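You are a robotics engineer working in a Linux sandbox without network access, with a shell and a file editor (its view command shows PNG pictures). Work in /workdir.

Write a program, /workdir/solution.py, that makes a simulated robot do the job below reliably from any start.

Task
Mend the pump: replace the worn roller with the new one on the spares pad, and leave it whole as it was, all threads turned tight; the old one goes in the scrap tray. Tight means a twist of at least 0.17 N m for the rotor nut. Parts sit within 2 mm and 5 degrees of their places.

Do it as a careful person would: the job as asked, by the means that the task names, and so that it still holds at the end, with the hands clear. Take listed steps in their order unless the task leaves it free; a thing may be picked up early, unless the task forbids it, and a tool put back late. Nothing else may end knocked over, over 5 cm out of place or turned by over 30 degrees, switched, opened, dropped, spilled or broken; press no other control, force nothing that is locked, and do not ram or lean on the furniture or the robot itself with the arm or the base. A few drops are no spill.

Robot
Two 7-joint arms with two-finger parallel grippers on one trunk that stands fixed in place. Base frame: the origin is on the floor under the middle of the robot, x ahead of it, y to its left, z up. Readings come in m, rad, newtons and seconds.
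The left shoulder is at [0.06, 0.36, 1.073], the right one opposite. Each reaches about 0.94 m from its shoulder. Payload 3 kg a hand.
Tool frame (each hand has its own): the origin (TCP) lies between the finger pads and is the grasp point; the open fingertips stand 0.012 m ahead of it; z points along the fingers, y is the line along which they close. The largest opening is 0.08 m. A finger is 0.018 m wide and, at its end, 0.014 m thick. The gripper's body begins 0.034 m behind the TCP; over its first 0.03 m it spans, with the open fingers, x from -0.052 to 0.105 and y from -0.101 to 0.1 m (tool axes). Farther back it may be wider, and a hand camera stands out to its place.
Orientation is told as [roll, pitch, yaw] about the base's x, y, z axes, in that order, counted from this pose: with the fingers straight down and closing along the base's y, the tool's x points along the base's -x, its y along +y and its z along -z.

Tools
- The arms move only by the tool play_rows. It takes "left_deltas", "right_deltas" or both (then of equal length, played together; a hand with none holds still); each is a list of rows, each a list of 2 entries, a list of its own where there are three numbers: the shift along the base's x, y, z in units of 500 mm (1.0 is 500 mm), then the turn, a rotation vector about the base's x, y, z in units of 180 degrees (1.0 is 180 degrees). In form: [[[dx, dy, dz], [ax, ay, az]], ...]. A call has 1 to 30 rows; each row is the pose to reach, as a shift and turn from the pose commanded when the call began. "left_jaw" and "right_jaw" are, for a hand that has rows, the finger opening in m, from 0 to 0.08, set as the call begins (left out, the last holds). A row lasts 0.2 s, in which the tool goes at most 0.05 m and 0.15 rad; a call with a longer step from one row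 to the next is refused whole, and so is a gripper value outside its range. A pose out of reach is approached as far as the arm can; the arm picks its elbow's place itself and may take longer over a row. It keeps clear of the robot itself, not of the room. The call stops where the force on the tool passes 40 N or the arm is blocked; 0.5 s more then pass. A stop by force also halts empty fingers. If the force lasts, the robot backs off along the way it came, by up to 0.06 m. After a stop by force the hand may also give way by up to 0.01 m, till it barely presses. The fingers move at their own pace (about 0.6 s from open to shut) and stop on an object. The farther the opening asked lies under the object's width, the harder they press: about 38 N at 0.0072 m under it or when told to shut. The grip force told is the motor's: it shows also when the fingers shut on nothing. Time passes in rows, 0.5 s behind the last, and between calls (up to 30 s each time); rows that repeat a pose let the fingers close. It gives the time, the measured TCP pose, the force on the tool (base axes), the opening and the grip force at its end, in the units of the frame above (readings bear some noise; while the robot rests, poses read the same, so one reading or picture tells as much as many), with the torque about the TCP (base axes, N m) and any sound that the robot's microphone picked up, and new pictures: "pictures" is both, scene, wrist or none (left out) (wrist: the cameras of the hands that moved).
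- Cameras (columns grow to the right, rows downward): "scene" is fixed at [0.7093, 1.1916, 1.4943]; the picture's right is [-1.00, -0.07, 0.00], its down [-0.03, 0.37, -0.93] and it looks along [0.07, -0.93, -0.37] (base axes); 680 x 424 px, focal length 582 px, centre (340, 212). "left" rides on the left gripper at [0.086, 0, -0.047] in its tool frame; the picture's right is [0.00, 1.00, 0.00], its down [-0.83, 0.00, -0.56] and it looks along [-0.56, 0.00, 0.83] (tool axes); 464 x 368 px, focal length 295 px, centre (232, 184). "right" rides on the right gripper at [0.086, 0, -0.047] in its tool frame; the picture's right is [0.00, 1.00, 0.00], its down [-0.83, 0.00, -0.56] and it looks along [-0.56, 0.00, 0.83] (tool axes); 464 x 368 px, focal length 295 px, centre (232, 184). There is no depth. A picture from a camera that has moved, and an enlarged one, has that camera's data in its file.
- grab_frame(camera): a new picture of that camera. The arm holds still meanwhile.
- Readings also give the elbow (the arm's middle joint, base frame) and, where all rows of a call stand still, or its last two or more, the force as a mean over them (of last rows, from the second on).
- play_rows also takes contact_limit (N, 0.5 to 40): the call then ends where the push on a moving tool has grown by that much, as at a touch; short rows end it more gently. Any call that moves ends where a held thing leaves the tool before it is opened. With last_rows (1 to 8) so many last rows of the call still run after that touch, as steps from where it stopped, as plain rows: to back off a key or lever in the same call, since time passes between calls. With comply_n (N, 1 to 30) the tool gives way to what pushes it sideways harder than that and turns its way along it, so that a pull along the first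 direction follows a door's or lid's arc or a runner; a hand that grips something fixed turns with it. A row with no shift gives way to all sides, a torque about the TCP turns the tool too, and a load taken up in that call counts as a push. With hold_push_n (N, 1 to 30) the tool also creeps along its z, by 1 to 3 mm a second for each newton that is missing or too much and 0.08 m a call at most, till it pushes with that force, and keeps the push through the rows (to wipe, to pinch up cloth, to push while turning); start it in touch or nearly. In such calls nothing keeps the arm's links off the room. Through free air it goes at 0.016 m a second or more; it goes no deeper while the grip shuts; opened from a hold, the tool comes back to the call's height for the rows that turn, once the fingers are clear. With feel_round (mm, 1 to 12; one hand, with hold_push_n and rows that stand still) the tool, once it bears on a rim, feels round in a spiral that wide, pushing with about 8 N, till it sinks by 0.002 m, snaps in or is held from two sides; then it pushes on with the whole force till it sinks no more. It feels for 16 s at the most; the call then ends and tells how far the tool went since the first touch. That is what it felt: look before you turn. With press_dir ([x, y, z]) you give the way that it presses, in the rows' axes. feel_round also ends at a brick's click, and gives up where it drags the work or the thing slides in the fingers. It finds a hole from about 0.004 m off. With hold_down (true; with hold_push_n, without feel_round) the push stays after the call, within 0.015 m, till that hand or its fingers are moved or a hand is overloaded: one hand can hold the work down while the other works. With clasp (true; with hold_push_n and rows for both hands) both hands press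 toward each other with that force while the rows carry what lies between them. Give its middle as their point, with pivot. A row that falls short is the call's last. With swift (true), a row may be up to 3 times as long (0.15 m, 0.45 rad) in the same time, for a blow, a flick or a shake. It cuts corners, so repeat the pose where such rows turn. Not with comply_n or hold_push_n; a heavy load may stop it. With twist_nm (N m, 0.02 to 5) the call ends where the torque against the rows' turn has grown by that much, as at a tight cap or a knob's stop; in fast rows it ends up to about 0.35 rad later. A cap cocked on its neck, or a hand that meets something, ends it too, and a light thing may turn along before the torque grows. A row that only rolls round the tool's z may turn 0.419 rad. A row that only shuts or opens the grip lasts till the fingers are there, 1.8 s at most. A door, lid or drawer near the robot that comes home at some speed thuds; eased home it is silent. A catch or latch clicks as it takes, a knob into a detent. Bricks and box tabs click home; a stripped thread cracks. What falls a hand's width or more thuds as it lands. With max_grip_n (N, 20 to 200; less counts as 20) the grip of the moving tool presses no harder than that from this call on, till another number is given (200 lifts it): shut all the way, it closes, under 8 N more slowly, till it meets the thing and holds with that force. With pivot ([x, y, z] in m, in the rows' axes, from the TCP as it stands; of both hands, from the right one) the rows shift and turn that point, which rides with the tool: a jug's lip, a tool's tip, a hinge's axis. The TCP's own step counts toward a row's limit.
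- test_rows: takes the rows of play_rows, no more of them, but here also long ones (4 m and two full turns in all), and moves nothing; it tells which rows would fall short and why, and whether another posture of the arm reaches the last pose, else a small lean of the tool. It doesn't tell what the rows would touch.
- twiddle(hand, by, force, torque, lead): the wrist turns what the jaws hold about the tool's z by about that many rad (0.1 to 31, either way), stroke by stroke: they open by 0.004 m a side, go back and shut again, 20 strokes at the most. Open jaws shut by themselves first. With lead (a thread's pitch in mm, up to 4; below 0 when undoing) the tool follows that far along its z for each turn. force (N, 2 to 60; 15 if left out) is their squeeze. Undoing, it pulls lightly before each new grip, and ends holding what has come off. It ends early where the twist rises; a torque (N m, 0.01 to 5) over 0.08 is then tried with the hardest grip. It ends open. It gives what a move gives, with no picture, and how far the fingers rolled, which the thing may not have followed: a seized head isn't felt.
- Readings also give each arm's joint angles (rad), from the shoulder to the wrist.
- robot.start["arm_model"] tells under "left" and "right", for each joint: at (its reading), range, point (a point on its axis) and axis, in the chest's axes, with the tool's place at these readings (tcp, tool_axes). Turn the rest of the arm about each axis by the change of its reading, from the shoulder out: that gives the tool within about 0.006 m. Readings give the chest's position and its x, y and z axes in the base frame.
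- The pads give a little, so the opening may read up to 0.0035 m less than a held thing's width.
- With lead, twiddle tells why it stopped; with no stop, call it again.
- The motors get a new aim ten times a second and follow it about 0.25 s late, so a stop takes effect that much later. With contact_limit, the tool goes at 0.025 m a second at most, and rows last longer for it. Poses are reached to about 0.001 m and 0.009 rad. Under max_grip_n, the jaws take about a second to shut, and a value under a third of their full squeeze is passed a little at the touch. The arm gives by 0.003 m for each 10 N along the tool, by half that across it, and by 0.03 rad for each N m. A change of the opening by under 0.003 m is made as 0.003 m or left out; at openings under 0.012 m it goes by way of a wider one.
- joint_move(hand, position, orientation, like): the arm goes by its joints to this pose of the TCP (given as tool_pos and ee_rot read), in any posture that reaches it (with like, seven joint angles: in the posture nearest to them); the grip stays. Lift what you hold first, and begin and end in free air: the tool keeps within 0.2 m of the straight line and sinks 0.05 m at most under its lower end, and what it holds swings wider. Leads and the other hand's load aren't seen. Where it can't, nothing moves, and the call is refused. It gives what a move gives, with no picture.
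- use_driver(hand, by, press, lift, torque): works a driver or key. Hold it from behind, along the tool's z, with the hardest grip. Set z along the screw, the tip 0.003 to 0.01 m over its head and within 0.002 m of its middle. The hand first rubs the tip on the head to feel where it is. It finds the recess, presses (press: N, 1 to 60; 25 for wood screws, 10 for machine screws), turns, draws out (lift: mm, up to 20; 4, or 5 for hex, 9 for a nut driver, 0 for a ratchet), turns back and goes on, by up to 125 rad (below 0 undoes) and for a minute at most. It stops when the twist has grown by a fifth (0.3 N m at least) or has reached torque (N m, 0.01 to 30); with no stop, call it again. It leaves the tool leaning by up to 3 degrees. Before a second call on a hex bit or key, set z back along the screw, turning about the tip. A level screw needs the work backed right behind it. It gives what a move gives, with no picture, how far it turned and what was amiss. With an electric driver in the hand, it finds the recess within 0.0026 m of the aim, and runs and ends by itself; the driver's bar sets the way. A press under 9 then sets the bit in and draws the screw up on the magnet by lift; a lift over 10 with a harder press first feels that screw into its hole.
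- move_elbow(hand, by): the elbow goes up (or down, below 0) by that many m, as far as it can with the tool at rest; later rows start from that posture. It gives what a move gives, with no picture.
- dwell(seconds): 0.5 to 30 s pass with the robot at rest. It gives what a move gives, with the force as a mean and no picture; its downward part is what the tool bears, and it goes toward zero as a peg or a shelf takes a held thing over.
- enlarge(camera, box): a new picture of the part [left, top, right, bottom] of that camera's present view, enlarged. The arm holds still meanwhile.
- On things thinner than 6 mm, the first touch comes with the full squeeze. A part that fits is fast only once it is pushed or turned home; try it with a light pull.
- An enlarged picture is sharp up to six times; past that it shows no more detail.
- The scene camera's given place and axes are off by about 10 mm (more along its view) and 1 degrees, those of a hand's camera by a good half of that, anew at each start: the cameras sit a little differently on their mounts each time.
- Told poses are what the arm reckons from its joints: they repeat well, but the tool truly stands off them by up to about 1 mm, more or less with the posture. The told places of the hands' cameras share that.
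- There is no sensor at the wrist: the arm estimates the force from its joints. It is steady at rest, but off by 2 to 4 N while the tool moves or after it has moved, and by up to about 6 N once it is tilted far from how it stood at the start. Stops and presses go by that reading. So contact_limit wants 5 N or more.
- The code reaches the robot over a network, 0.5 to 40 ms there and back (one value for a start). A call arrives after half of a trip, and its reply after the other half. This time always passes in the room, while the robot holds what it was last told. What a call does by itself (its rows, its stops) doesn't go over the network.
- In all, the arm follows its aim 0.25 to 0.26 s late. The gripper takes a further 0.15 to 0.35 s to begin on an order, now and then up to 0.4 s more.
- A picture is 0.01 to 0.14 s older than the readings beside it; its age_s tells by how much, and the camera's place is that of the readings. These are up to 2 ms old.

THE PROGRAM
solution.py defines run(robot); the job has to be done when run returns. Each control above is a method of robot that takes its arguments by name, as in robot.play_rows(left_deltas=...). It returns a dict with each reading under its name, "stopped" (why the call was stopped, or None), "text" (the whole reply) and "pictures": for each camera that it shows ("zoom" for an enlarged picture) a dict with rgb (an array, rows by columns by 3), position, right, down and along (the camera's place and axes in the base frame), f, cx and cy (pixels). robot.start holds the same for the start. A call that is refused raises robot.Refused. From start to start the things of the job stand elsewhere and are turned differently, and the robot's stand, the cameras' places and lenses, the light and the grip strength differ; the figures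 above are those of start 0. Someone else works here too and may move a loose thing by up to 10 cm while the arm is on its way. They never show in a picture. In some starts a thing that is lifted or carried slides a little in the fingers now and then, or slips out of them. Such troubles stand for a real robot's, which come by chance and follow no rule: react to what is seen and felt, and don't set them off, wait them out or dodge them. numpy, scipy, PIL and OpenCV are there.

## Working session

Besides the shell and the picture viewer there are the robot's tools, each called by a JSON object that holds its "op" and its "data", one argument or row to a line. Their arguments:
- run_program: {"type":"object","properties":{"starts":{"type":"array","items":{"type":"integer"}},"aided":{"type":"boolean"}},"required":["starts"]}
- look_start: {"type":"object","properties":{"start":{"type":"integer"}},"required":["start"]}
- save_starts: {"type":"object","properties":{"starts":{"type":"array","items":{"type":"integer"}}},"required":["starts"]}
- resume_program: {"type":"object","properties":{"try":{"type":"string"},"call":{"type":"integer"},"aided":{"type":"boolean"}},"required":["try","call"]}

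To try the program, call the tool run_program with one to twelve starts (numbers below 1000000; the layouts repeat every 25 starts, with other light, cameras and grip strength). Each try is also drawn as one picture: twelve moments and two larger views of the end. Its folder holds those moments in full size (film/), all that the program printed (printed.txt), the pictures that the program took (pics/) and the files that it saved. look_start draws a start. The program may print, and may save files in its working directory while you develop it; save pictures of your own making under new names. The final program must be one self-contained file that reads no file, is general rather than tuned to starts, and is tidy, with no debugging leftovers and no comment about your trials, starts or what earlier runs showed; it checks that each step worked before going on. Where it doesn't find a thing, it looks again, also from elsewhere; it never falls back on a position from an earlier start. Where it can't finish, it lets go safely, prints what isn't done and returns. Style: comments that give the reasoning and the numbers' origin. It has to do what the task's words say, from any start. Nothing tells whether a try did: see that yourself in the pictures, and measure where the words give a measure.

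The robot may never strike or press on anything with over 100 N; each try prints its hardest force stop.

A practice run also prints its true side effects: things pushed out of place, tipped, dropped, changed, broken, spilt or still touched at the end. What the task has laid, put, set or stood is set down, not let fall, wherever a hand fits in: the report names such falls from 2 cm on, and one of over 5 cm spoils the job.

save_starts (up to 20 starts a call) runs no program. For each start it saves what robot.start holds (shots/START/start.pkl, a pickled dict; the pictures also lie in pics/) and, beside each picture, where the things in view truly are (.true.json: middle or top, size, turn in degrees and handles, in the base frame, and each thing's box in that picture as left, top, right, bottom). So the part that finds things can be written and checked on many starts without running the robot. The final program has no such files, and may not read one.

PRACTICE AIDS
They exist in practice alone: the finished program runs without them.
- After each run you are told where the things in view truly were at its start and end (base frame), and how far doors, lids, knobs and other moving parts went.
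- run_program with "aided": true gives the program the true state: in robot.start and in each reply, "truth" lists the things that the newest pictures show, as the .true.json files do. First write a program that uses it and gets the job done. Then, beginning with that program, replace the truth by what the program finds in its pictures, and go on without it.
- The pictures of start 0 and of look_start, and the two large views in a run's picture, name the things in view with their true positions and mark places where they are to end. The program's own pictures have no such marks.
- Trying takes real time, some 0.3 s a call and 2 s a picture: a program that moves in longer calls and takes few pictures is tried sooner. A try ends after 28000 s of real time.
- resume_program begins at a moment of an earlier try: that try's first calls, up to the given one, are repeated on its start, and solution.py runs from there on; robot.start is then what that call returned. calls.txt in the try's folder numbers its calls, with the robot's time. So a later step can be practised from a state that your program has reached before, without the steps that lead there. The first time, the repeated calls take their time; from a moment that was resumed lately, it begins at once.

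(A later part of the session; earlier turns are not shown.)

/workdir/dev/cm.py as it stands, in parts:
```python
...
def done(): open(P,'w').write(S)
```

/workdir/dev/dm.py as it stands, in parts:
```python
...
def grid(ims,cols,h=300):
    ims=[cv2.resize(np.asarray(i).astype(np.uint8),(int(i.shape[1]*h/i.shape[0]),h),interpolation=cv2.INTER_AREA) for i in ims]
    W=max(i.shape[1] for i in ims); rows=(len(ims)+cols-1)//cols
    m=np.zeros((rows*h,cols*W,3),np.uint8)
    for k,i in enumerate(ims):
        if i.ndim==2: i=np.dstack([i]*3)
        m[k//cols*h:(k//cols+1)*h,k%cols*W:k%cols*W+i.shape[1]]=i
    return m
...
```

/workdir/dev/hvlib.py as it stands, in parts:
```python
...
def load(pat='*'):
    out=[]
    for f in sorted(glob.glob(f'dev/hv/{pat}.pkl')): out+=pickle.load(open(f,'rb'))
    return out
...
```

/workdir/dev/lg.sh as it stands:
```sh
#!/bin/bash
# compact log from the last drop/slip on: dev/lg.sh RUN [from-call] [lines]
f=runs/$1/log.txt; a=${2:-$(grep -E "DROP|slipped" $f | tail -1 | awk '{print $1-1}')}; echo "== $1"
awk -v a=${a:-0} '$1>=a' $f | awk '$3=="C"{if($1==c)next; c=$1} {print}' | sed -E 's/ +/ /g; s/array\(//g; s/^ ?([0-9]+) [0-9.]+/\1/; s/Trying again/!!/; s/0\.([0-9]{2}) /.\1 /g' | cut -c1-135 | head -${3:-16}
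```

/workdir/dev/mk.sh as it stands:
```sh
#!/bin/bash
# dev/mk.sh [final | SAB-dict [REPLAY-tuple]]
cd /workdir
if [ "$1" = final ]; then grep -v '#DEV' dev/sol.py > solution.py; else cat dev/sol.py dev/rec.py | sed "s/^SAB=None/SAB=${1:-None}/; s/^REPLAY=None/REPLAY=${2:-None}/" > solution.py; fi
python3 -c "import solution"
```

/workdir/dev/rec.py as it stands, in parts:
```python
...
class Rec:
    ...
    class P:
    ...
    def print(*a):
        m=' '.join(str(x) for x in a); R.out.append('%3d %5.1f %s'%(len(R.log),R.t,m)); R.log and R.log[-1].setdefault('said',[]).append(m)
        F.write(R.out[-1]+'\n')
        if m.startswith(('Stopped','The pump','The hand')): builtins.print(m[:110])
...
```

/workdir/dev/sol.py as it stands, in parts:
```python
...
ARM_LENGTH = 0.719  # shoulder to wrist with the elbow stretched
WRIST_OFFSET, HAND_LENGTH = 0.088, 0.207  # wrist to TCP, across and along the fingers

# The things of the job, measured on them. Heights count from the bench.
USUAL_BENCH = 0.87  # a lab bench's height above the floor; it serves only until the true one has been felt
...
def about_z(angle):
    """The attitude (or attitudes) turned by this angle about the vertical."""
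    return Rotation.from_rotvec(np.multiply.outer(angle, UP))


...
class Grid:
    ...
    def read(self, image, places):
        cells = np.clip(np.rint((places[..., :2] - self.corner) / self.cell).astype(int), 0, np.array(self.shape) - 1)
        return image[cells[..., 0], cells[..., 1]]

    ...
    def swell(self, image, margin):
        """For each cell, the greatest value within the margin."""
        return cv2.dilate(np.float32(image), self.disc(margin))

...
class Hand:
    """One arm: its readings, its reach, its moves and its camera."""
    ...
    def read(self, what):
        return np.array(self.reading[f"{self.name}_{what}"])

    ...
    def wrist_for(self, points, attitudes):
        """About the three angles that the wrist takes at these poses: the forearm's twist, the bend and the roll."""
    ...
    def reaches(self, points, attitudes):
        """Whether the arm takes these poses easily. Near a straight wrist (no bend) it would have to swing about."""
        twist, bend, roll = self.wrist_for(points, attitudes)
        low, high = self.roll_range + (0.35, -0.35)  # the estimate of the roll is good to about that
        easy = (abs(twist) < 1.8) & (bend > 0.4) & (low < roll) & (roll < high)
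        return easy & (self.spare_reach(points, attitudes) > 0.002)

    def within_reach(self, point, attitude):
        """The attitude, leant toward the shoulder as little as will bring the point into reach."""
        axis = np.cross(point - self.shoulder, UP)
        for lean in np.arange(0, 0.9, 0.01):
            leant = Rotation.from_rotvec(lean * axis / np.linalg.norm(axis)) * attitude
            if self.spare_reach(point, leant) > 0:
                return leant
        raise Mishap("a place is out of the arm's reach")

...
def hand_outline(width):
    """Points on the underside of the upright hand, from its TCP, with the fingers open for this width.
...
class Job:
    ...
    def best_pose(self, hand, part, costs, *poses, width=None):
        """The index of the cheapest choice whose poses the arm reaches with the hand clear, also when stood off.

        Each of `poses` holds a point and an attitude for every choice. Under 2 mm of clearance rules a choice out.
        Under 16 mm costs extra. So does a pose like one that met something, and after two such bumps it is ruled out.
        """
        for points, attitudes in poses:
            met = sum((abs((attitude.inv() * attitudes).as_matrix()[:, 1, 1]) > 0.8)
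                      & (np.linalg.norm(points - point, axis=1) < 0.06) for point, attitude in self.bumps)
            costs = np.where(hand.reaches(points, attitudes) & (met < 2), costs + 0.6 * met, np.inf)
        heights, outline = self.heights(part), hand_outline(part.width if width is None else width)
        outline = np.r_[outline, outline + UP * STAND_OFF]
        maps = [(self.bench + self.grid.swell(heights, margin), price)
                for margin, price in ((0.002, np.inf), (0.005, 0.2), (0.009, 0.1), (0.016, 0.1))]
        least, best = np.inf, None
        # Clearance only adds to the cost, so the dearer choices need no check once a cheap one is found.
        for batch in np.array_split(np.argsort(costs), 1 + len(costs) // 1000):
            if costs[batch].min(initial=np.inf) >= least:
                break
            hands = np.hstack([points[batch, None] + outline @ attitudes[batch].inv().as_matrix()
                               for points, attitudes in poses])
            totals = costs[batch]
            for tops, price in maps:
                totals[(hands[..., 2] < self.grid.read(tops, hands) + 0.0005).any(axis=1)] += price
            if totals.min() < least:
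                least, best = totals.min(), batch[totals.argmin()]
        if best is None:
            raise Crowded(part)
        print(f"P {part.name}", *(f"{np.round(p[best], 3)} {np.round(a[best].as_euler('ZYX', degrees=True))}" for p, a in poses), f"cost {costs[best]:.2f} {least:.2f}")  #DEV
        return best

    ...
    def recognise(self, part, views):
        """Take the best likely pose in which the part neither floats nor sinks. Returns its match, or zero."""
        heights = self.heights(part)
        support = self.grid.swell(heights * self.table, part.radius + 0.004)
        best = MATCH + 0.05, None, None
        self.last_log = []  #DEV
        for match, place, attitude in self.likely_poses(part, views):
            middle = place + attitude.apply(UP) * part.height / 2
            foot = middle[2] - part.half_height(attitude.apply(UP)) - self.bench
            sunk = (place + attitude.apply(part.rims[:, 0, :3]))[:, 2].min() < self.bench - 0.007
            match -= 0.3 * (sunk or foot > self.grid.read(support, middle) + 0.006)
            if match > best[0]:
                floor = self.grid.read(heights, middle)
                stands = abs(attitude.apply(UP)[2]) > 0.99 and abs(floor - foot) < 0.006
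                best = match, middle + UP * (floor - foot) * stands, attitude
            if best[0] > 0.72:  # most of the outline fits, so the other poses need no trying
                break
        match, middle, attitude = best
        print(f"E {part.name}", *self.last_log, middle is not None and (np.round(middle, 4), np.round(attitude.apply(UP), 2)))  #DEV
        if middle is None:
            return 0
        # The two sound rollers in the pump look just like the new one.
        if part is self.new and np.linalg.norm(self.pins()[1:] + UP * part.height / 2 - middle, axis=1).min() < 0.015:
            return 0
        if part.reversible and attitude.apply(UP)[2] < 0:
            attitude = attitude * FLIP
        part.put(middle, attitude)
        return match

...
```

```bash
cd /workdir; dev/lg.sh 057_start203 0 14 | cut -c1-200; sed -n 1,40p dev/t_chain.py; sed -n 1,40p dev/replay.py
```

```text
== 057_start203
0 !!: resumed.
9 C rotor nut [0.894 0.183 0.871] 0.83
15 E rotor nut 74:21/88:29 ([0.8948, 0.1827, 0.8777]), [ 0., 0., -1.]))
15 true [0.895, 0.181, 0.877] tilt 180 yaw -98.0 ok
15 P rotor nut [0.887 0.182 0.887] [-173. 40. 0.] cost 3.29 3.29
19 M rotor nut [0.8951 0.1826 0.8847] d[ 0.3 -0.1] yaw 1.717 q0.83
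21 S [0.5 0.3 0.3]
23 S [ 0.2 0.6 -0.7]
25 S [-0.6 -0.6 0.5]
26 !!: the fingers met something at the rotor nut.
34 E rotor nut 77:21/83:29 ([0.8951, 0.1826, 0.8777]), [ 0., 0., -1.]))
34 true [0.895, 0.181, 0.877] tilt 180 yaw -98.0 ok
34 P rotor nut [0.889 0.186 0.888] [-33. -35. 0.] cost 3.33 3.53
38 M rotor nut [0.8953 0.1824 0.8847] d[ 0.2 -0.2] yaw 1.717 q0.76
"""offline: ideal-physics chain from a fallen part to a straight grip; map of outcomes"""
import os; os.environ['OMP_NUM_THREADS']=os.environ['OPENBLAS_NUM_THREADS']='1'
import sys,time,cv2; sys.path.insert(0,'/workdir/dev'); from jl import *
m=module('dev/sol.py'); Rot=m.Rotation; UP=m.UP
m.Job.use=lambda s,h:setattr(s,'hand',h)
VERB=0
def hold(J,part):
    if part in J.fitted: J.grip=m.Grip(UP*(part.height/2-part.grip_height),m.about_z(0)); J.fitted.remove(part)
    else:
        if J.hand.spare_reach(part.place+UP*part.grip_height)<-0.07: J.choose_hand(part.place)
        pt,a=J.choose_grip(part); J.grip=m.Grip(a.inv().apply(part.middle-pt),a.inv()*part.attitude)
def park(J,part):
    sp,a=J.plan_rest(part,J.grip,*J.plan_parking(part)); e=part.endwise; part.endwise=False; part.spot=None
    ax=(a*J.grip.attitude).apply(UP); az=abs(ax[2]) if part.reversible else ax[2]
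    r=m.about_z(0) if az>0.7 else m.FLIP if az<-0.7 else Rot.from_euler('ZY',(np.arctan2(ax[1],ax[0]),np.pi/2))
    part.put(sp+UP*part.half_height(r.apply(UP)),r); return ('e' if e else '')+('U' if az>0.7 else 'D' if az<-0.7 else 'L')
def chain(J,part,hand0,full):
    s=''; J.strays=stack=[part]; J.cleared=[]
    for n in range(12):
        p=stack[-1]
        try: hold(J,p)
        except m.Crowded:
            try:
                J.choose_hand(p.place); _,_,way=J.plan_drag(p); p.place=p.place+way; s+='>'+(str(np.round(way[:2]*1000).astype(int)) if VERB else '')
            except m.Crowded:
                try: J.clear_away_from(p); s+='['+stack[-1].name[:1]+stack[-1].name[-2:]+']'
                except m.Stuck: return s+'!',False
            continue
        if p is part and (not full or J.grip.straight and J.hand is hand0): return s+('e' if p.endwise else '')+('' if J.hand is hand0 else 'o'),True
        try: s+=park(J,p)
        except m.Crowded: return s+'!rest',False
        if p is not part: stack.pop()
        else: J.hand=hand0
    return s,False
def setup(k):
    J,d=job(m,FILES[k])
    for p in (J.guard,J.plate,J.nut): p.spot=J.plan_rest(p,m.Grip(UP*(p.height/2-p.grip_height),m.about_z(0)),*J.plan_parking(p))[0]
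    J.guard.place=J.guard.spot; J.guard.spot=None; J.fitted.remove(J.guard); J.fitted.remove(J.nut); J.nut.spot=None
    return J
def one(k):
"""replay a recorded run into the current sol.py up to call n; returns the job"""
import sys,pickle,numpy as np; sys.path.insert(0,'/workdir/dev')
import sol
class End(BaseException): pass
def replay(run,n=None,quiet=True):
    D=pickle.load(open(f'/workdir/runs/{run}/data.pkl','rb')); L=D['log'][:n]
    class R:
        start=D['start']; i=0
        class Refused(Exception): pass
        def __getattr__(s,name):
            def f(**k):
                if s.i>=len(L): raise End()
                l=L[s.i]; s.i+=1; assert l['call']==name,(s.i,l['call'],name); return l['rep']
            return f
    r=R()
    if quiet: sol.print=lambda *a:None
    try: sol.run(r)
    except End: pass
    J=r.job; J.robot=None
    for h in J.hands: h.robot=None
    sol.print=print
    return J
if __name__=='__main__':
    for a in sys.argv[1:]:
        run,n=a.split(':'); J=replay(run,int(n)); J.first_views=None; pickle.dump(J,open(f'/tmp/J_{run}.pk','wb'))
```

```bash
cd /workdir; dev/lg.sh 057_start203 38 42 | grep -v ' S \[' | cut -c1-200
```

```text
== 057_start203
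38 M rotor nut [0.8953 0.1824 0.8847] d[ 0.2 -0.2] yaw 1.717 q0.76
43 P rotor nut [0.801 0.308 .89 ] [-90. 55. -0.] [0.801 0.326 0.892] [90. 45. 0.] cost 3.63 3.73
45 !!: stopped in row 6 (left hand): the arm was blocked (forearm on something outside); the commanded pose is now the measured one.
46 P rotor nut [0.794 0.333 .89 ] [-80. 55. 0.] [0.791 0.351 0.892] [100. 45. 0.] cost 3.64 3.74
48 !!: stopped in row 5 (left hand): the arm was blocked (forearm on something outside); the commanded pose is now the measured one.
49 P rotor nut [0.771 0.335 .89 ] [70. 55. 0.] [0.764 0.318 0.892] [-110. 45. 0.] cost 3.61 3.81
58 M rotor plate [0.7044 0.1215 0.9617] d[ 1. -0.6] yaw -0.006 q0.78
64 E rotor nut 42:12/22:15 44:15/40:17 58:18/76:21 57:17/75:21 58:17/75:21 58:17/74:21 ([0.7678, 0.3258, 0.8826]), [-0.33, -0.94, -0.03
64 true [0.767, 0.324, 0.882] tilt 90 yaw -20.0 ok
64 P rotor nut [0.766 0.321 0.888] [-110. 42. -1.] cost 1.49 1.49
68 M rotor nut [0.7701 0.3321 0.8828] d[ 0. -0.3] yaw -1.745 q0.79
73 !!: the rotor nut has to be set down and taken squarely.
73 P rotor nut [0.786 0.229 0.886] [-120. -35. 0.] [0.784 0.225 .89 ] [-120. 0. 0.] cost .71 0.71
81 M rotor plate [0.7043 0.1214 0.9617] d[-0.1 -0. ] yaw -0.005 q0.76
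87 E rotor nut 98:26/54:19 ([0.7841, 0.2251, 0.8777]), [0., 0., 1.]))
87 true [0.784, 0.224, 0.877] tilt 0 yaw -43.0 ok
87 P rotor nut [0.784 0.225 0.888] [-120. 0. 0.] cost .46 0.46
91 M rotor nut [0.7838 0.2252 0.8707] d[-0.2 0. ] yaw -1.919 q0.97
105 L rotor nut -0.1 -0.1
108 pull 0.0 -2.3
```

```bash
cd /workdir; grep -l "forearm" runs/0[3-5]*/log.txt | while read f; do echo $f $(grep -c forearm $f); done; cat > dev/t_fa.py <<'E'
import sys,pickle,glob,numpy as np; sys.path.insert(0,'dev')
import sol
from scipy.spatial.transform import Rotation as R
np.set_printoptions(precision=3,suppress=True)
def fk(st,h,q):
    m=st['arm_model'][h]; P=np.array(m['point'],float); A=np.array(m['axis'],float); T=np.array(m['tcp'],float)
    for j in range(7):
        r=R.from_rotvec(A[j]*(q[j]-m['at'][j])); P[j+1:]=P[j]+r.apply(P[j+1:]-P[j]) if j<6 else P[j+1:]; A[j+1:]=r.apply(A[j+1:]) if j<6 else A[j+1:]; T=P[j]+r.apply(T-P[j])
    return P+st['chest position'],A,T+st['chest position']
if __name__=='__main__':
  for f in sorted(glob.glob('runs/0[3-5]*/log.txt')):
    if 'arm was blocked' not in open(f).read(): continue
    D=pickle.load(open(f[:-7]+'data.pkl','rb')); n=0
    for i,l in enumerate(D['log']):
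        s=l['rep'].get('stopped') or ''
        if 'blocked' in s and n<3:
            n+=1
            h='left' if 'left' in s else 'right'; P,A,T=fk(D['start'],h,l['rep'][h+'_joint angles'])
            print(f[5:17],i+1,s[s.find('blocked')+8:][:30],'tcp',T,'wrist',P[5],'j7',P[6],'elbow',np.array(l['rep'][h+'_elbow']),np.round(R.from_euler('xyz',l['rep'][h+'_ee_rot']).as_euler('ZYX',degrees=True)))
E
python3 dev/t_fa.py
```

```text
runs/054_start203/log.txt 13
runs/057_start203/log.txt 2
054_start203 470 (forearm on something outside) tcp [0.877 0.18  0.899] wrist [0.703 0.238 1.03 ] j7 [0.813 0.173 0.976] elbow [0.359 0.323 1.199] [-173.   40.    0.]
054_start203 496 (forearm on something outside) tcp [0.879 0.158 0.929] wrist [0.698 0.196 1.057] j7 [0.809 0.139 0.998] elbow [0.345 0.276 1.21 ] [-162.   46.    2.]
054_start203 507 (forearm on something outside) tcp [0.874 0.166 0.94 ] wrist [0.693 0.202 1.068] j7 [0.806 0.146 1.01 ] elbow [0.339 0.275 1.221] [-163.   45.    1.]
057_start203 26 (forearm on something outside) tcp [0.87  0.182 0.91 ] wrist [0.696 0.238 1.041] j7 [0.806 0.174 0.986] elbow [0.352 0.318 1.213] [-173.   40.   -0.]
057_start203 45 (forearm on something outside) tcp [0.804 0.305 0.946] wrist [0.722 0.16  1.097] j7 [0.802 0.224 1.004] elbow [0.349 0.253 1.182] [-88.  54.   3.]
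057_start203 48 (forearm on something outside) tcp [0.797 0.334 0.945] wrist [0.744 0.177 1.098] j7 [0.81  0.253 1.003] elbow [0.364 0.265 1.146] [-79.  54.   1.]
```

```bash
cd /workdir; cat > dev/t_fb.py <<'E'
import sys; sys.path.insert(0,'dev')
from t_fa import *
class Rb: pass
for run,calls in (('054_start203',(300,470,496,507,520,594)),('057_start203',(26,38,45,48,50,70))):
    D=pickle.load(open(f'runs/{run}/data.pkl','rb')); Rb.start=D['start']
    if run[:3]=='054': print({h:np.round(D['start']['arm_model'][h]['axis'][5],2) for h in ('left','right')})
    for c in calls:
        rep=D['log'][c-1]['rep']; h=sol.Hand(Rb,'left'); h.reading=rep
        if 'left_joint angles' not in rep: continue
        P,A,T=fk(D['start'],'left',rep['left_joint angles'])
        tw,be,ro=h.wrist_for(h.tcp,h.attitude); W=h.attitude*sol.about_z(-ro)
        print(run,c,'true wrist',P[5],'in est frame',W.inv().apply(P[5]-h.tcp),'axis6',A[5],W.inv().apply(A[5]),'q567',np.array(rep['left_joint angles'][4:]),np.array([tw,be,ro]))
        E=np.array(rep['left_elbow']); u=(E-P[5])/np.linalg.norm(E-P[5]); v=np.cross(u,A[5])
        print('      shaft top in link5 frame (toward elbow, axis6, other)',np.array([u,A[5],v])@(np.array([0.703,0.12,0.99])-P[5]))
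E
python3 dev/t_fb.py
```

```text
{'left': array([ 0.04,  1.  , -0.  ]), 'right': array([-0.35,  0.94,  0.  ])}
054_start203 470 true wrist [0.703 0.238 1.03 ] in est frame [-0.087  0.013  0.207] axis6 [0.61  0.559 0.561] [ 0.141  0.99  -0.   ] q567 [-0.956  0.361 -2.075] [-0.657  0.415 -2.217]
      shaft top in link5 frame (toward elbow, axis6, other) [-0.042 -0.089 -0.064]
054_start203 496 true wrist [0.698 0.196 1.057] in est frame [-0.088 -0.003  0.206] axis6 [0.583 0.42  0.696] [-0.034  0.999 -0.   ] q567 [-0.927  0.4   -1.796] [-0.966  0.529 -1.761]
      shaft top in link5 frame (toward elbow, axis6, other) [-0.046 -0.076 -0.032]
054_start203 507 true wrist [0.693 0.202 1.068] in est frame [-0.088 -0.004  0.207] axis6 [0.571 0.451 0.686] [-0.05   0.999 -0.   ] q567 [-0.878  0.389 -1.84 ] [-0.952  0.532 -1.789]
      shaft top in link5 frame (toward elbow, axis6, other) [-0.055 -0.084 -0.029]
054_start203 520 true wrist [0.696 0.214 1.06 ] in est frame [-0.088  0.003  0.207] axis6 [0.489 0.771 0.409] [0.039 0.999 0.001] q567 [-0.546  0.401 -2.358] [-0.467  0.515 -2.396]
      shaft top in link5 frame (toward elbow, axis6, other) [-0.054 -0.098  0.001]
054_start203 594 true wrist [0.753 0.177 1.06 ] in est frame [-0.086 -0.016  0.207] axis6 [0.127 0.988 0.089] [-0.181  0.983  0.003] q567 [0.469 0.977 0.267] [-0.153  0.897  0.448]
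      shaft top in link5 frame (toward elbow, axis6, other) [ 0.03  -0.069  0.067]
057_start203 26 true wrist [0.696 0.238 1.041] in est frame [-0.087  0.011  0.207] axis6 [0.605 0.56  0.566] [0.114 0.993 0.002] q567 [-0.916  0.339 -2.073] [-0.681  0.414 -2.19 ]
      shaft top in link5 frame (toward elbow, axis6, other) [-0.052 -0.091 -0.06 ]
057_start203 45 true wrist [0.722 0.16  1.097] in est frame [-0.087 -0.008  0.207] axis6 [0.441 0.517 0.734] [-0.088  0.996 -0.001] q567 [-0.726  1.463 -1.094] [-0.903  1.501 -1.006]
      shaft top in link5 frame (toward elbow, axis6, other) [-0.015 -0.108  0.031]
057_start203 48 true wrist [0.744 0.177 1.098] in est frame [-0.087 -0.01   0.208] axis6 [0.359 0.585 0.727] [-0.114  0.993  0.001] q567 [-0.648  1.644 -1.084] [-0.843  1.628 -0.97 ]
      shaft top in link5 frame (toward elbow, axis6, other) [ 0.013 -0.126  0.023]
057_start203 50 true wrist [0.749 0.481 1.195] in est frame [-0.088  0.004  0.207] axis6 [-0.239  0.718 -0.653] [ 0.051  0.999 -0.001] q567 [0.686 1.833 0.93 ] [0.716 1.768 0.881]
      shaft top in link5 frame (toward elbow, axis6, other) [ 0.111 -0.114  0.378]
057_start203 70 true wrist [0.653 0.229 1.086] in est frame [-0.088  0.001  0.207] axis6 [0.632 0.496 0.595] [ 0.     1.    -0.001] q567 [-0.913  1.014 -1.129] [-0.866  1.055 -1.131]
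      shaft top in link5 frame (toward elbow, axis6, other) [-0.11  -0.08  -0.041]
```

```bash
cd /workdir; sed -n 40,80p dev/t_chain.py; cp dev/sol.py dev/sol_c5.py; cat > /tmp/ed.py <<'E'
exec(open('/workdir/dev/cm.py').read())
rep('''WRIST_OFFSET, HAND_LENGTH = 0.088, 0.207  # wrist to TCP, across and along the fingers
''','''WRIST_OFFSET, HAND_LENGTH = 0.088, 0.207  # wrist to TCP, across and along the fingers
BULGE_OFFSET, BULGE_RADIUS = 0.085, 0.05  # the wrist's housing bulges to one side, like a ball this far off its middle
''')
rep('''    def within_reach(self, point, attitude):
''','''    def bulge(self, points, attitudes):
        """The middle of the wrist's bulge at these poses. It hangs low when the hand leans sideways."""
        roll = self.wrist_for(points, attitudes)[2]
        return points + (attitudes * about_z(-roll)).apply((-WRIST_OFFSET, -BULGE_OFFSET, HAND_LENGTH))

    def within_reach(self, point, attitude):
''')
rep('''        for points, attitudes in poses:
            met = sum(''','''        heights = self.heights(part)
        headroom = self.bench + self.grid.swell(heights, BULGE_RADIUS) + BULGE_RADIUS
        for points, attitudes in poses:
            bulges = hand.bulge(points, attitudes)
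            met = sum(''')
rep('''            costs = np.where(hand.reaches(points, attitudes) & (met < 2), costs + 0.6 * met, np.inf)
        heights, outline = self.heights(part), hand_outline(part.width if width is None else width)
''','''            possible = hand.reaches(points, attitudes) & (bulges[:, 2] > self.grid.read(headroom, bulges)) & (met < 2)
            costs = np.where(possible, costs + 0.6 * met, np.inf)
        outline = hand_outline(part.width if width is None else width)
''')
done()
E
python3 /tmp/ed.py; ls dev/js | head -30
```

```text
def one(k):
    import copy
    J=setup(k); rng=np.random.default_rng(k); hand0=J.hand; part=J.nut; state=[(p.place,p.attitude,p.spot) for p in J.parts]; fitted=list(J.fitted)
    H=J.heights(part); im=cv2.cvtColor(np.uint8(np.clip(255-H*1500,60,255)),cv2.COLOR_GRAY2RGB); im[J.bare&(H<0.001)]=(235,245,235)
    ok=J.table&(m.distance(J.places,J.rotor.place)<0.25)&(J.grid.room(H>0.004)>0.014); C=np.argwhere(ok); out=[]
    for c in C[rng.integers(len(C),size=N)]:
        for p,(a,b,s) in zip(J.parts,state): p.place,p.attitude,p.spot,p.endwise=a,b,s,False
        J.fitted=list(fitted); J.hand=hand0
        kind=rng.choice(['down','side','up']); hd=rng.uniform(-3.14,3.14)
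        att=m.about_z(hd)*Rot.from_euler('y',dict(down=np.pi,side=np.pi/2,up=0)[kind]); part.put(J.at(J.grid.place(c),H[tuple(c)]+part.half_height(att.apply(UP))),att)
        t=time.time(); s,good=chain(J,part,hand0,FULL); out.append((kind,s,good,time.time()-t))
        col=(255,0,0) if not good else (200,0,200) if '[' in s else (255,140,0) if '>' in s else (0,0,255) if s and not FULL else (0,160,0)
        p=(int(c[1]),int(c[0]))
        if kind=='side': cv2.line(im,p,(int(c[1]+14*np.sin(hd)),int(c[0]+14*np.cos(hd))),col,2)
        cv2.circle(im,p,6,col,-1 if kind!='down' else 2)
    im=np.ascontiguousarray(im[::-1,::-1]); cv2.putText(im,f'{FILES[k][-6:-3]} {hand0.name} {J.rotor.place[:2].round(2)}',(5,20),0,0.6,(255,255,0),2)
    return cv2.resize(im,None,fx=0.75,fy=0.75,interpolation=cv2.INTER_AREA)[:300],out
if __name__=='__main__':
    N,FULL=int(sys.argv[1]),int(sys.argv[2])
    from multiprocessing import Pool; from collections import Counter
    with Pool(2) as P: R=P.map(one,[int(a) for a in sys.argv[3:]],chunksize=1)
    ims=[r[0] for r in R]; O=sum((r[1] for r in R),[])
    cv2.imwrite('dev/m.png',np.vstack([np.hstack(ims[i:i+2]) for i in range(0,len(ims),2)])[...,::-1])
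    print('good',Counter(s for _,s,g,_ in O if g).most_common()); print('bad',[(k[0],s[:30]) for k,s,g,_ in O if not g]); print('max t',max(o[3] for o in O))
038_start207.pk
038_start210.pk
038_start211.pk
038_start212.pk
038_start213.pk
038_start214.pk
038_start215.pk
038_start216.pk
038_start217.pk
038_start218.pk
038_start219.pk
038_start220.pk
043_start230.pk
043_start231.pk
043_start232.pk
043_start233.pk
043_start234.pk
043_start236.pk
043_start237.pk
043_start238.pk
043_start239.pk
043_start240.pk
043_start241.pk
043_start242.pk
```

```bash
cd /workdir; sed -i "s#m=module('dev/sol.py')#m=module(os.environ.get('SRC','dev/sol.py'))#" dev/t_chain.py; time SRC=dev/sol_c5.py python3 dev/t_chain.py 12 1 0 1 2 3 4 5; time python3 dev/t_chain.py 12 1 0 1 2 3 4 5
```

```text
good [('U', 18), ('', 10), ('LU', 10), ('DLU', 8), ('eLU', 5), ('LLU', 4), ('>U', 3), ('[grd]ULU', 1), ('[grd]U', 1), ('[grd]ULLU', 1), ('>DLLU', 1), ('DLLU', 1), ('>>LU', 1), ('[rte]U[grd]UU', 1)]
bad [('d', '[rte]U[wer]U!'), ('d', '>[rte]U!'), ('s', '>[rte]U!'), ('u', '[rte]U!'), ('s', '[rte]U!'), ('s', '[rte]U[wer]U!'), ('s', '[rte]U!')]
max t 10.596871614456177
good [('U', 18), ('', 10), ('LU', 10), ('DLU', 8), ('eLU', 5), ('LLU', 4), ('>U', 3), ('[grd]ULU', 1), ('[grd]U', 1), ('[grd]ULLU', 1), ('>DLLU', 1), ('DLLU', 1), ('>>LU', 1), ('[rte]U[grd]UU', 1)]
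bad [('d', '[rte]U[wer]U!'), ('d', '>[rte]U!'), ('s', '>[rte]U!'), ('u', '[rte]U!'), ('s', '[rte]U!'), ('s', '[rte]U[wer]U!'), ('s', '[rte]U!')]
max t 19.38057518005371
real	2m43.676s
user	5m5.967s
sys	0m9.663s

real	4m58.155s
user	9m18.649s
sys	0m10.948s
```

```bash
cd /workdir; cat > /tmp/ed.py <<'E'
exec(open('/workdir/dev/cm.py').read())
rep('''        heights = self.heights(part)
        headroom = self.bench + self.grid.swell(heights, BULGE_RADIUS) + BULGE_RADIUS
        for points, attitudes in poses:
            bulges = hand.bulge(points, attitudes)
            met = sum(''','''        for points, attitudes in poses:
            met = sum(''')
rep('''            possible = hand.reaches(points, attitudes) & (bulges[:, 2] > self.grid.read(headroom, bulges)) & (met < 2)
            costs = np.where(possible, costs + 0.6 * met, np.inf)
        outline = hand_outline(part.width if width is None else width)
''','''            costs = np.where(hand.reaches(points, attitudes) & (met < 2), costs + 0.6 * met, np.inf)
        heights, outline = self.heights(part), hand_outline(part.width if width is None else width)
''')
rep('''        least, best = np.inf, None
''','''        headroom = self.bench + self.grid.swell(heights, BULGE_RADIUS) + BULGE_RADIUS
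        least, best = np.inf, None
''')
rep('''            totals = costs[batch]
''','''            bulges = np.array([hand.bulge(points[batch], attitudes[batch]) for points, attitudes in poses])
            totals = np.where((bulges[..., 2] > self.grid.read(headroom, bulges)).all(axis=0), costs[batch], np.inf)
''')
done()
E
python3 /tmp/ed.py; python3 - <<'E'
import cv2,numpy as np,time
a=np.random.rand(467,917).astype(np.float32); k=cv2.getStructuringElement(cv2.MORPH_ELLIPSE,(85,85)); t=time.time(); cv2.dilate(a,k); print(time.time()-t)
E
```

```text
0.1161806583404541
```

View /workdir/dev/m.png

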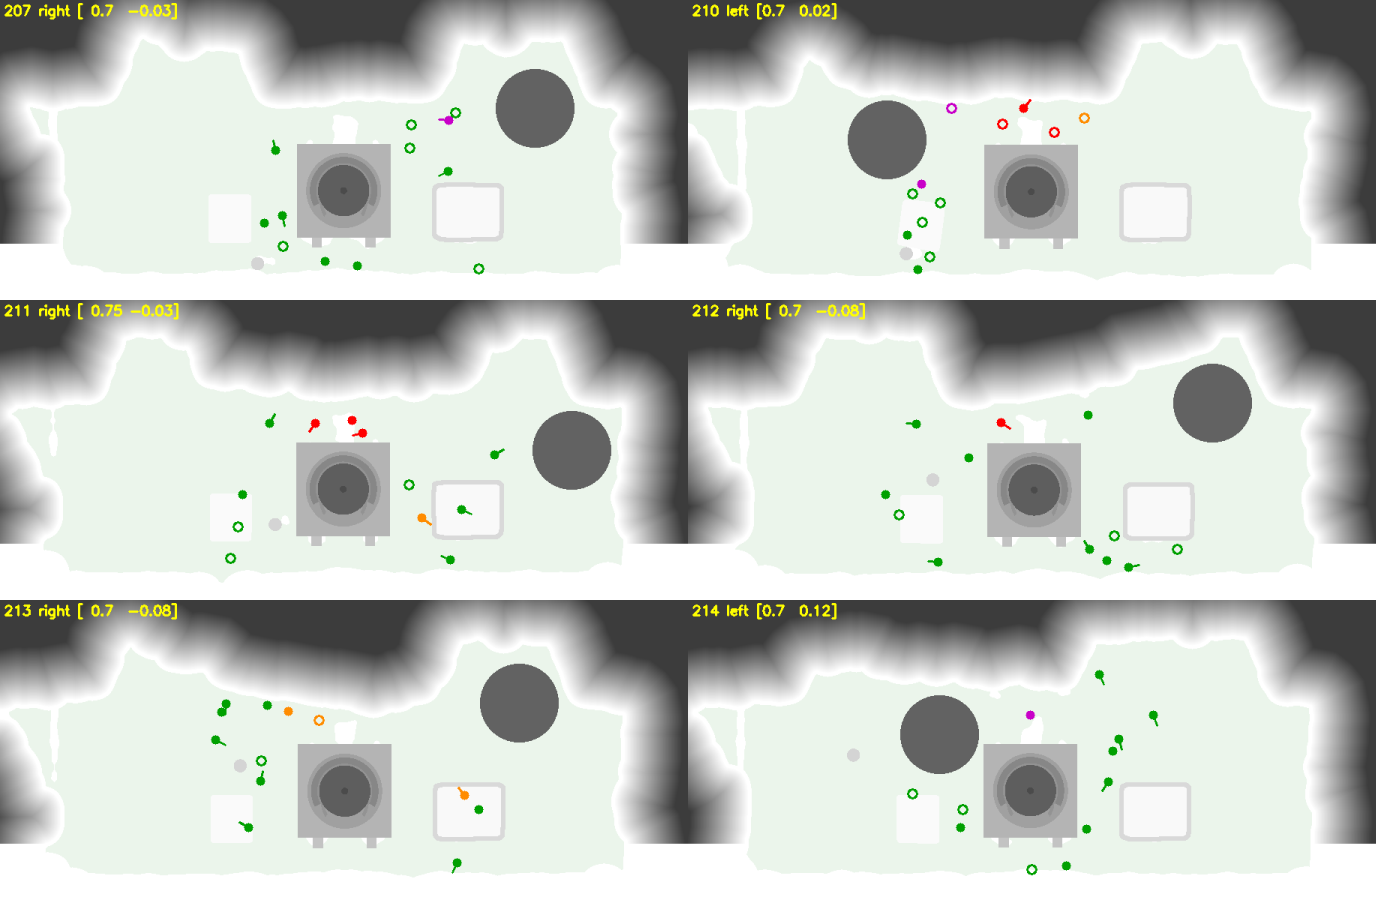

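```bash
cd /workdir; dev/mk.sh None "('054_start203',453)"; awk 'length>120 && !/#DEV/' dev/sol.py
```

```text
(no output)
```

{"op": "resume_program", "data": {
  "try": "054_start203",
  "call": 453,
  "aided": true
}}

```text
start 203: the program ran to its end; ended at 1172 s after 231 calls; force stops 0; side effects: none; picture: runs/058_start203/film.png
truly, at the start (base frame, m): roller middle [0.717, 0.144, 0.947], turned -90.0 degrees; roller middle [0.717, 0.096, 0.947], turned -90.0 degrees; roller middle [0.786, 0.242, 0.884], turned 120.0 degrees; rotor plate middle [0.696, 0.12, 0.969], turned -90.0 degrees; rotor nut middle [0.703, 0.12, 0.984], turned -90.0 degrees; pump guard middle [0.703, 0.12, 0.972], turned -90.0 degrees; worn roller middle [0.675, 0.12, 0.947], turned -90.0 degrees; scrap top [0.668, -0.08, 0.874], turned -90.0 degrees; spares pad middle [0.658, 0.3, 0.871], turned -90.0 degrees; scrap tray middle [0.668, -0.08, 0.882], turned -90.0 degrees
truly, at the end (base frame, m): roller middle [0.716, 0.145, 0.947], turned -90.0 degrees; roller middle [0.675, 0.121, 0.947], turned 166.0 degrees; rotor plate middle [0.695, 0.121, 0.969], turned -90.0 degrees; rotor nut middle [0.703, 0.12, 0.984], turned 120.0 degrees; pump guard middle [0.703, 0.12, 0.972], turned -90.0 degrees; worn roller middle [0.67, -0.081, 0.888], turned -90.0 degrees; scrap top [0.668, -0.08, 0.874], turned -90.0 degrees; spares pad middle [0.658, 0.3, 0.871], turned -90.0 degrees
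truly, parts that move: left lab cupboard door turns from 0 (shut) to 108 (open) degrees: 0 at the start, 0 to 0 on the way, 0 at the end
The pump is mended.
```

```bash
cd /workdir; dev/lg.sh 058_start203 0 60 | grep -v ' S \[' | cut -c1-200
```

```text
== 058_start203
0 !!: resumed.
9 C rotor nut [0.894 0.183 0.871] 0.83
15 E rotor nut 78:21/84:28 ([0.8949, 0.1826, 0.8777]), [ 0., 0., -1.]))
15 true [0.895, 0.181, 0.877] tilt 180 yaw -98.0 ok
15 P rotor nut [0.889 0.186 0.888] [-33. -35. 0.] cost 3.33 3.53
19 M rotor nut [0.8949 0.1827 0.8847] d[-0. 0.1] yaw 1.717 q0.74
28 P rotor nut [0.771 0.335 .89 ] [70. 55. 0.] [0.764 0.318 0.892] [-110. 45. 0.] cost 3.61 3.81
36 M rotor plate [0.7035 0.1219 0.9617] d[ 0.1 -0.2] yaw 0.008 q0.76
42 E rotor nut 43:11/27:14 45:15/42:17 44:15/62:16 40:18/50:15 52:17/76:21 42:18/58:15 ([0.7682, 0.325 , 0.8837]), [-0.33, -0.94, -0.01
42 true [0.768, 0.323, 0.883] tilt 90 yaw -20.0 ok
42 P rotor nut [0.767 0.321 0.889] [-110. 41. -1.] cost 1.49 1.49
46 M rotor nut [0.7706 0.3318 0.8838] d[0. 0.2] yaw -1.951 q0.77
55 !!: the rotor nut has to be set down and taken squarely.
55 P rotor nut [0.742 0.254 0.886] [-90. -35. 0.] [0.742 .25 .89 ] [-90. 0. 0.] cost .70 0.70
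63 M rotor plate [0.7032 0.1221 0.9617] d[-0.2 0.3] yaw 0.008 q0.77
69 E rotor nut 96:26/65:19 ([0.7423, 0.2511, 0.8777]), [0., 0., 1.]))
69 true [0.742, 0.249, 0.877] tilt 0 yaw -25.0 ok
69 P rotor nut [0.742 0.251 0.885] [-90. 0. 0.] cost .31 0.31
73 M rotor nut [0.7426 0.251 0.8707] d[ 0.3 -0.1] yaw -1.602 q1.00
89 L rotor nut 0.8 0.8
92 pull 0.0 -2.4
160 T .00 f34.7 0.28
173 T .00 stopped in row 3 (left hand): the torque grew by the amount f34.7 0.07
186 T .00 stopped in row 4 (left hand): the torque grew by the amount f35.1 0.06
192 G rotor nut 0.9920 None
197 M rotor nut [0.7034 0.1219 0.9777] d[ 0.2 -0.3] yaw 0.000 q0.89
```

```bash
cd /workdir; cp dev/sol.py dev/sol_c6.py; dev/mk.sh final; wc -l solution.py; grep -n "DEV\|pickle\|open(" solution.py; awk 'length>120' solution.py; python3 -m pyflakes solution.py 2>&1 | head
```

```text
1757 solution.py
python3.13: No module named pyflakes
```

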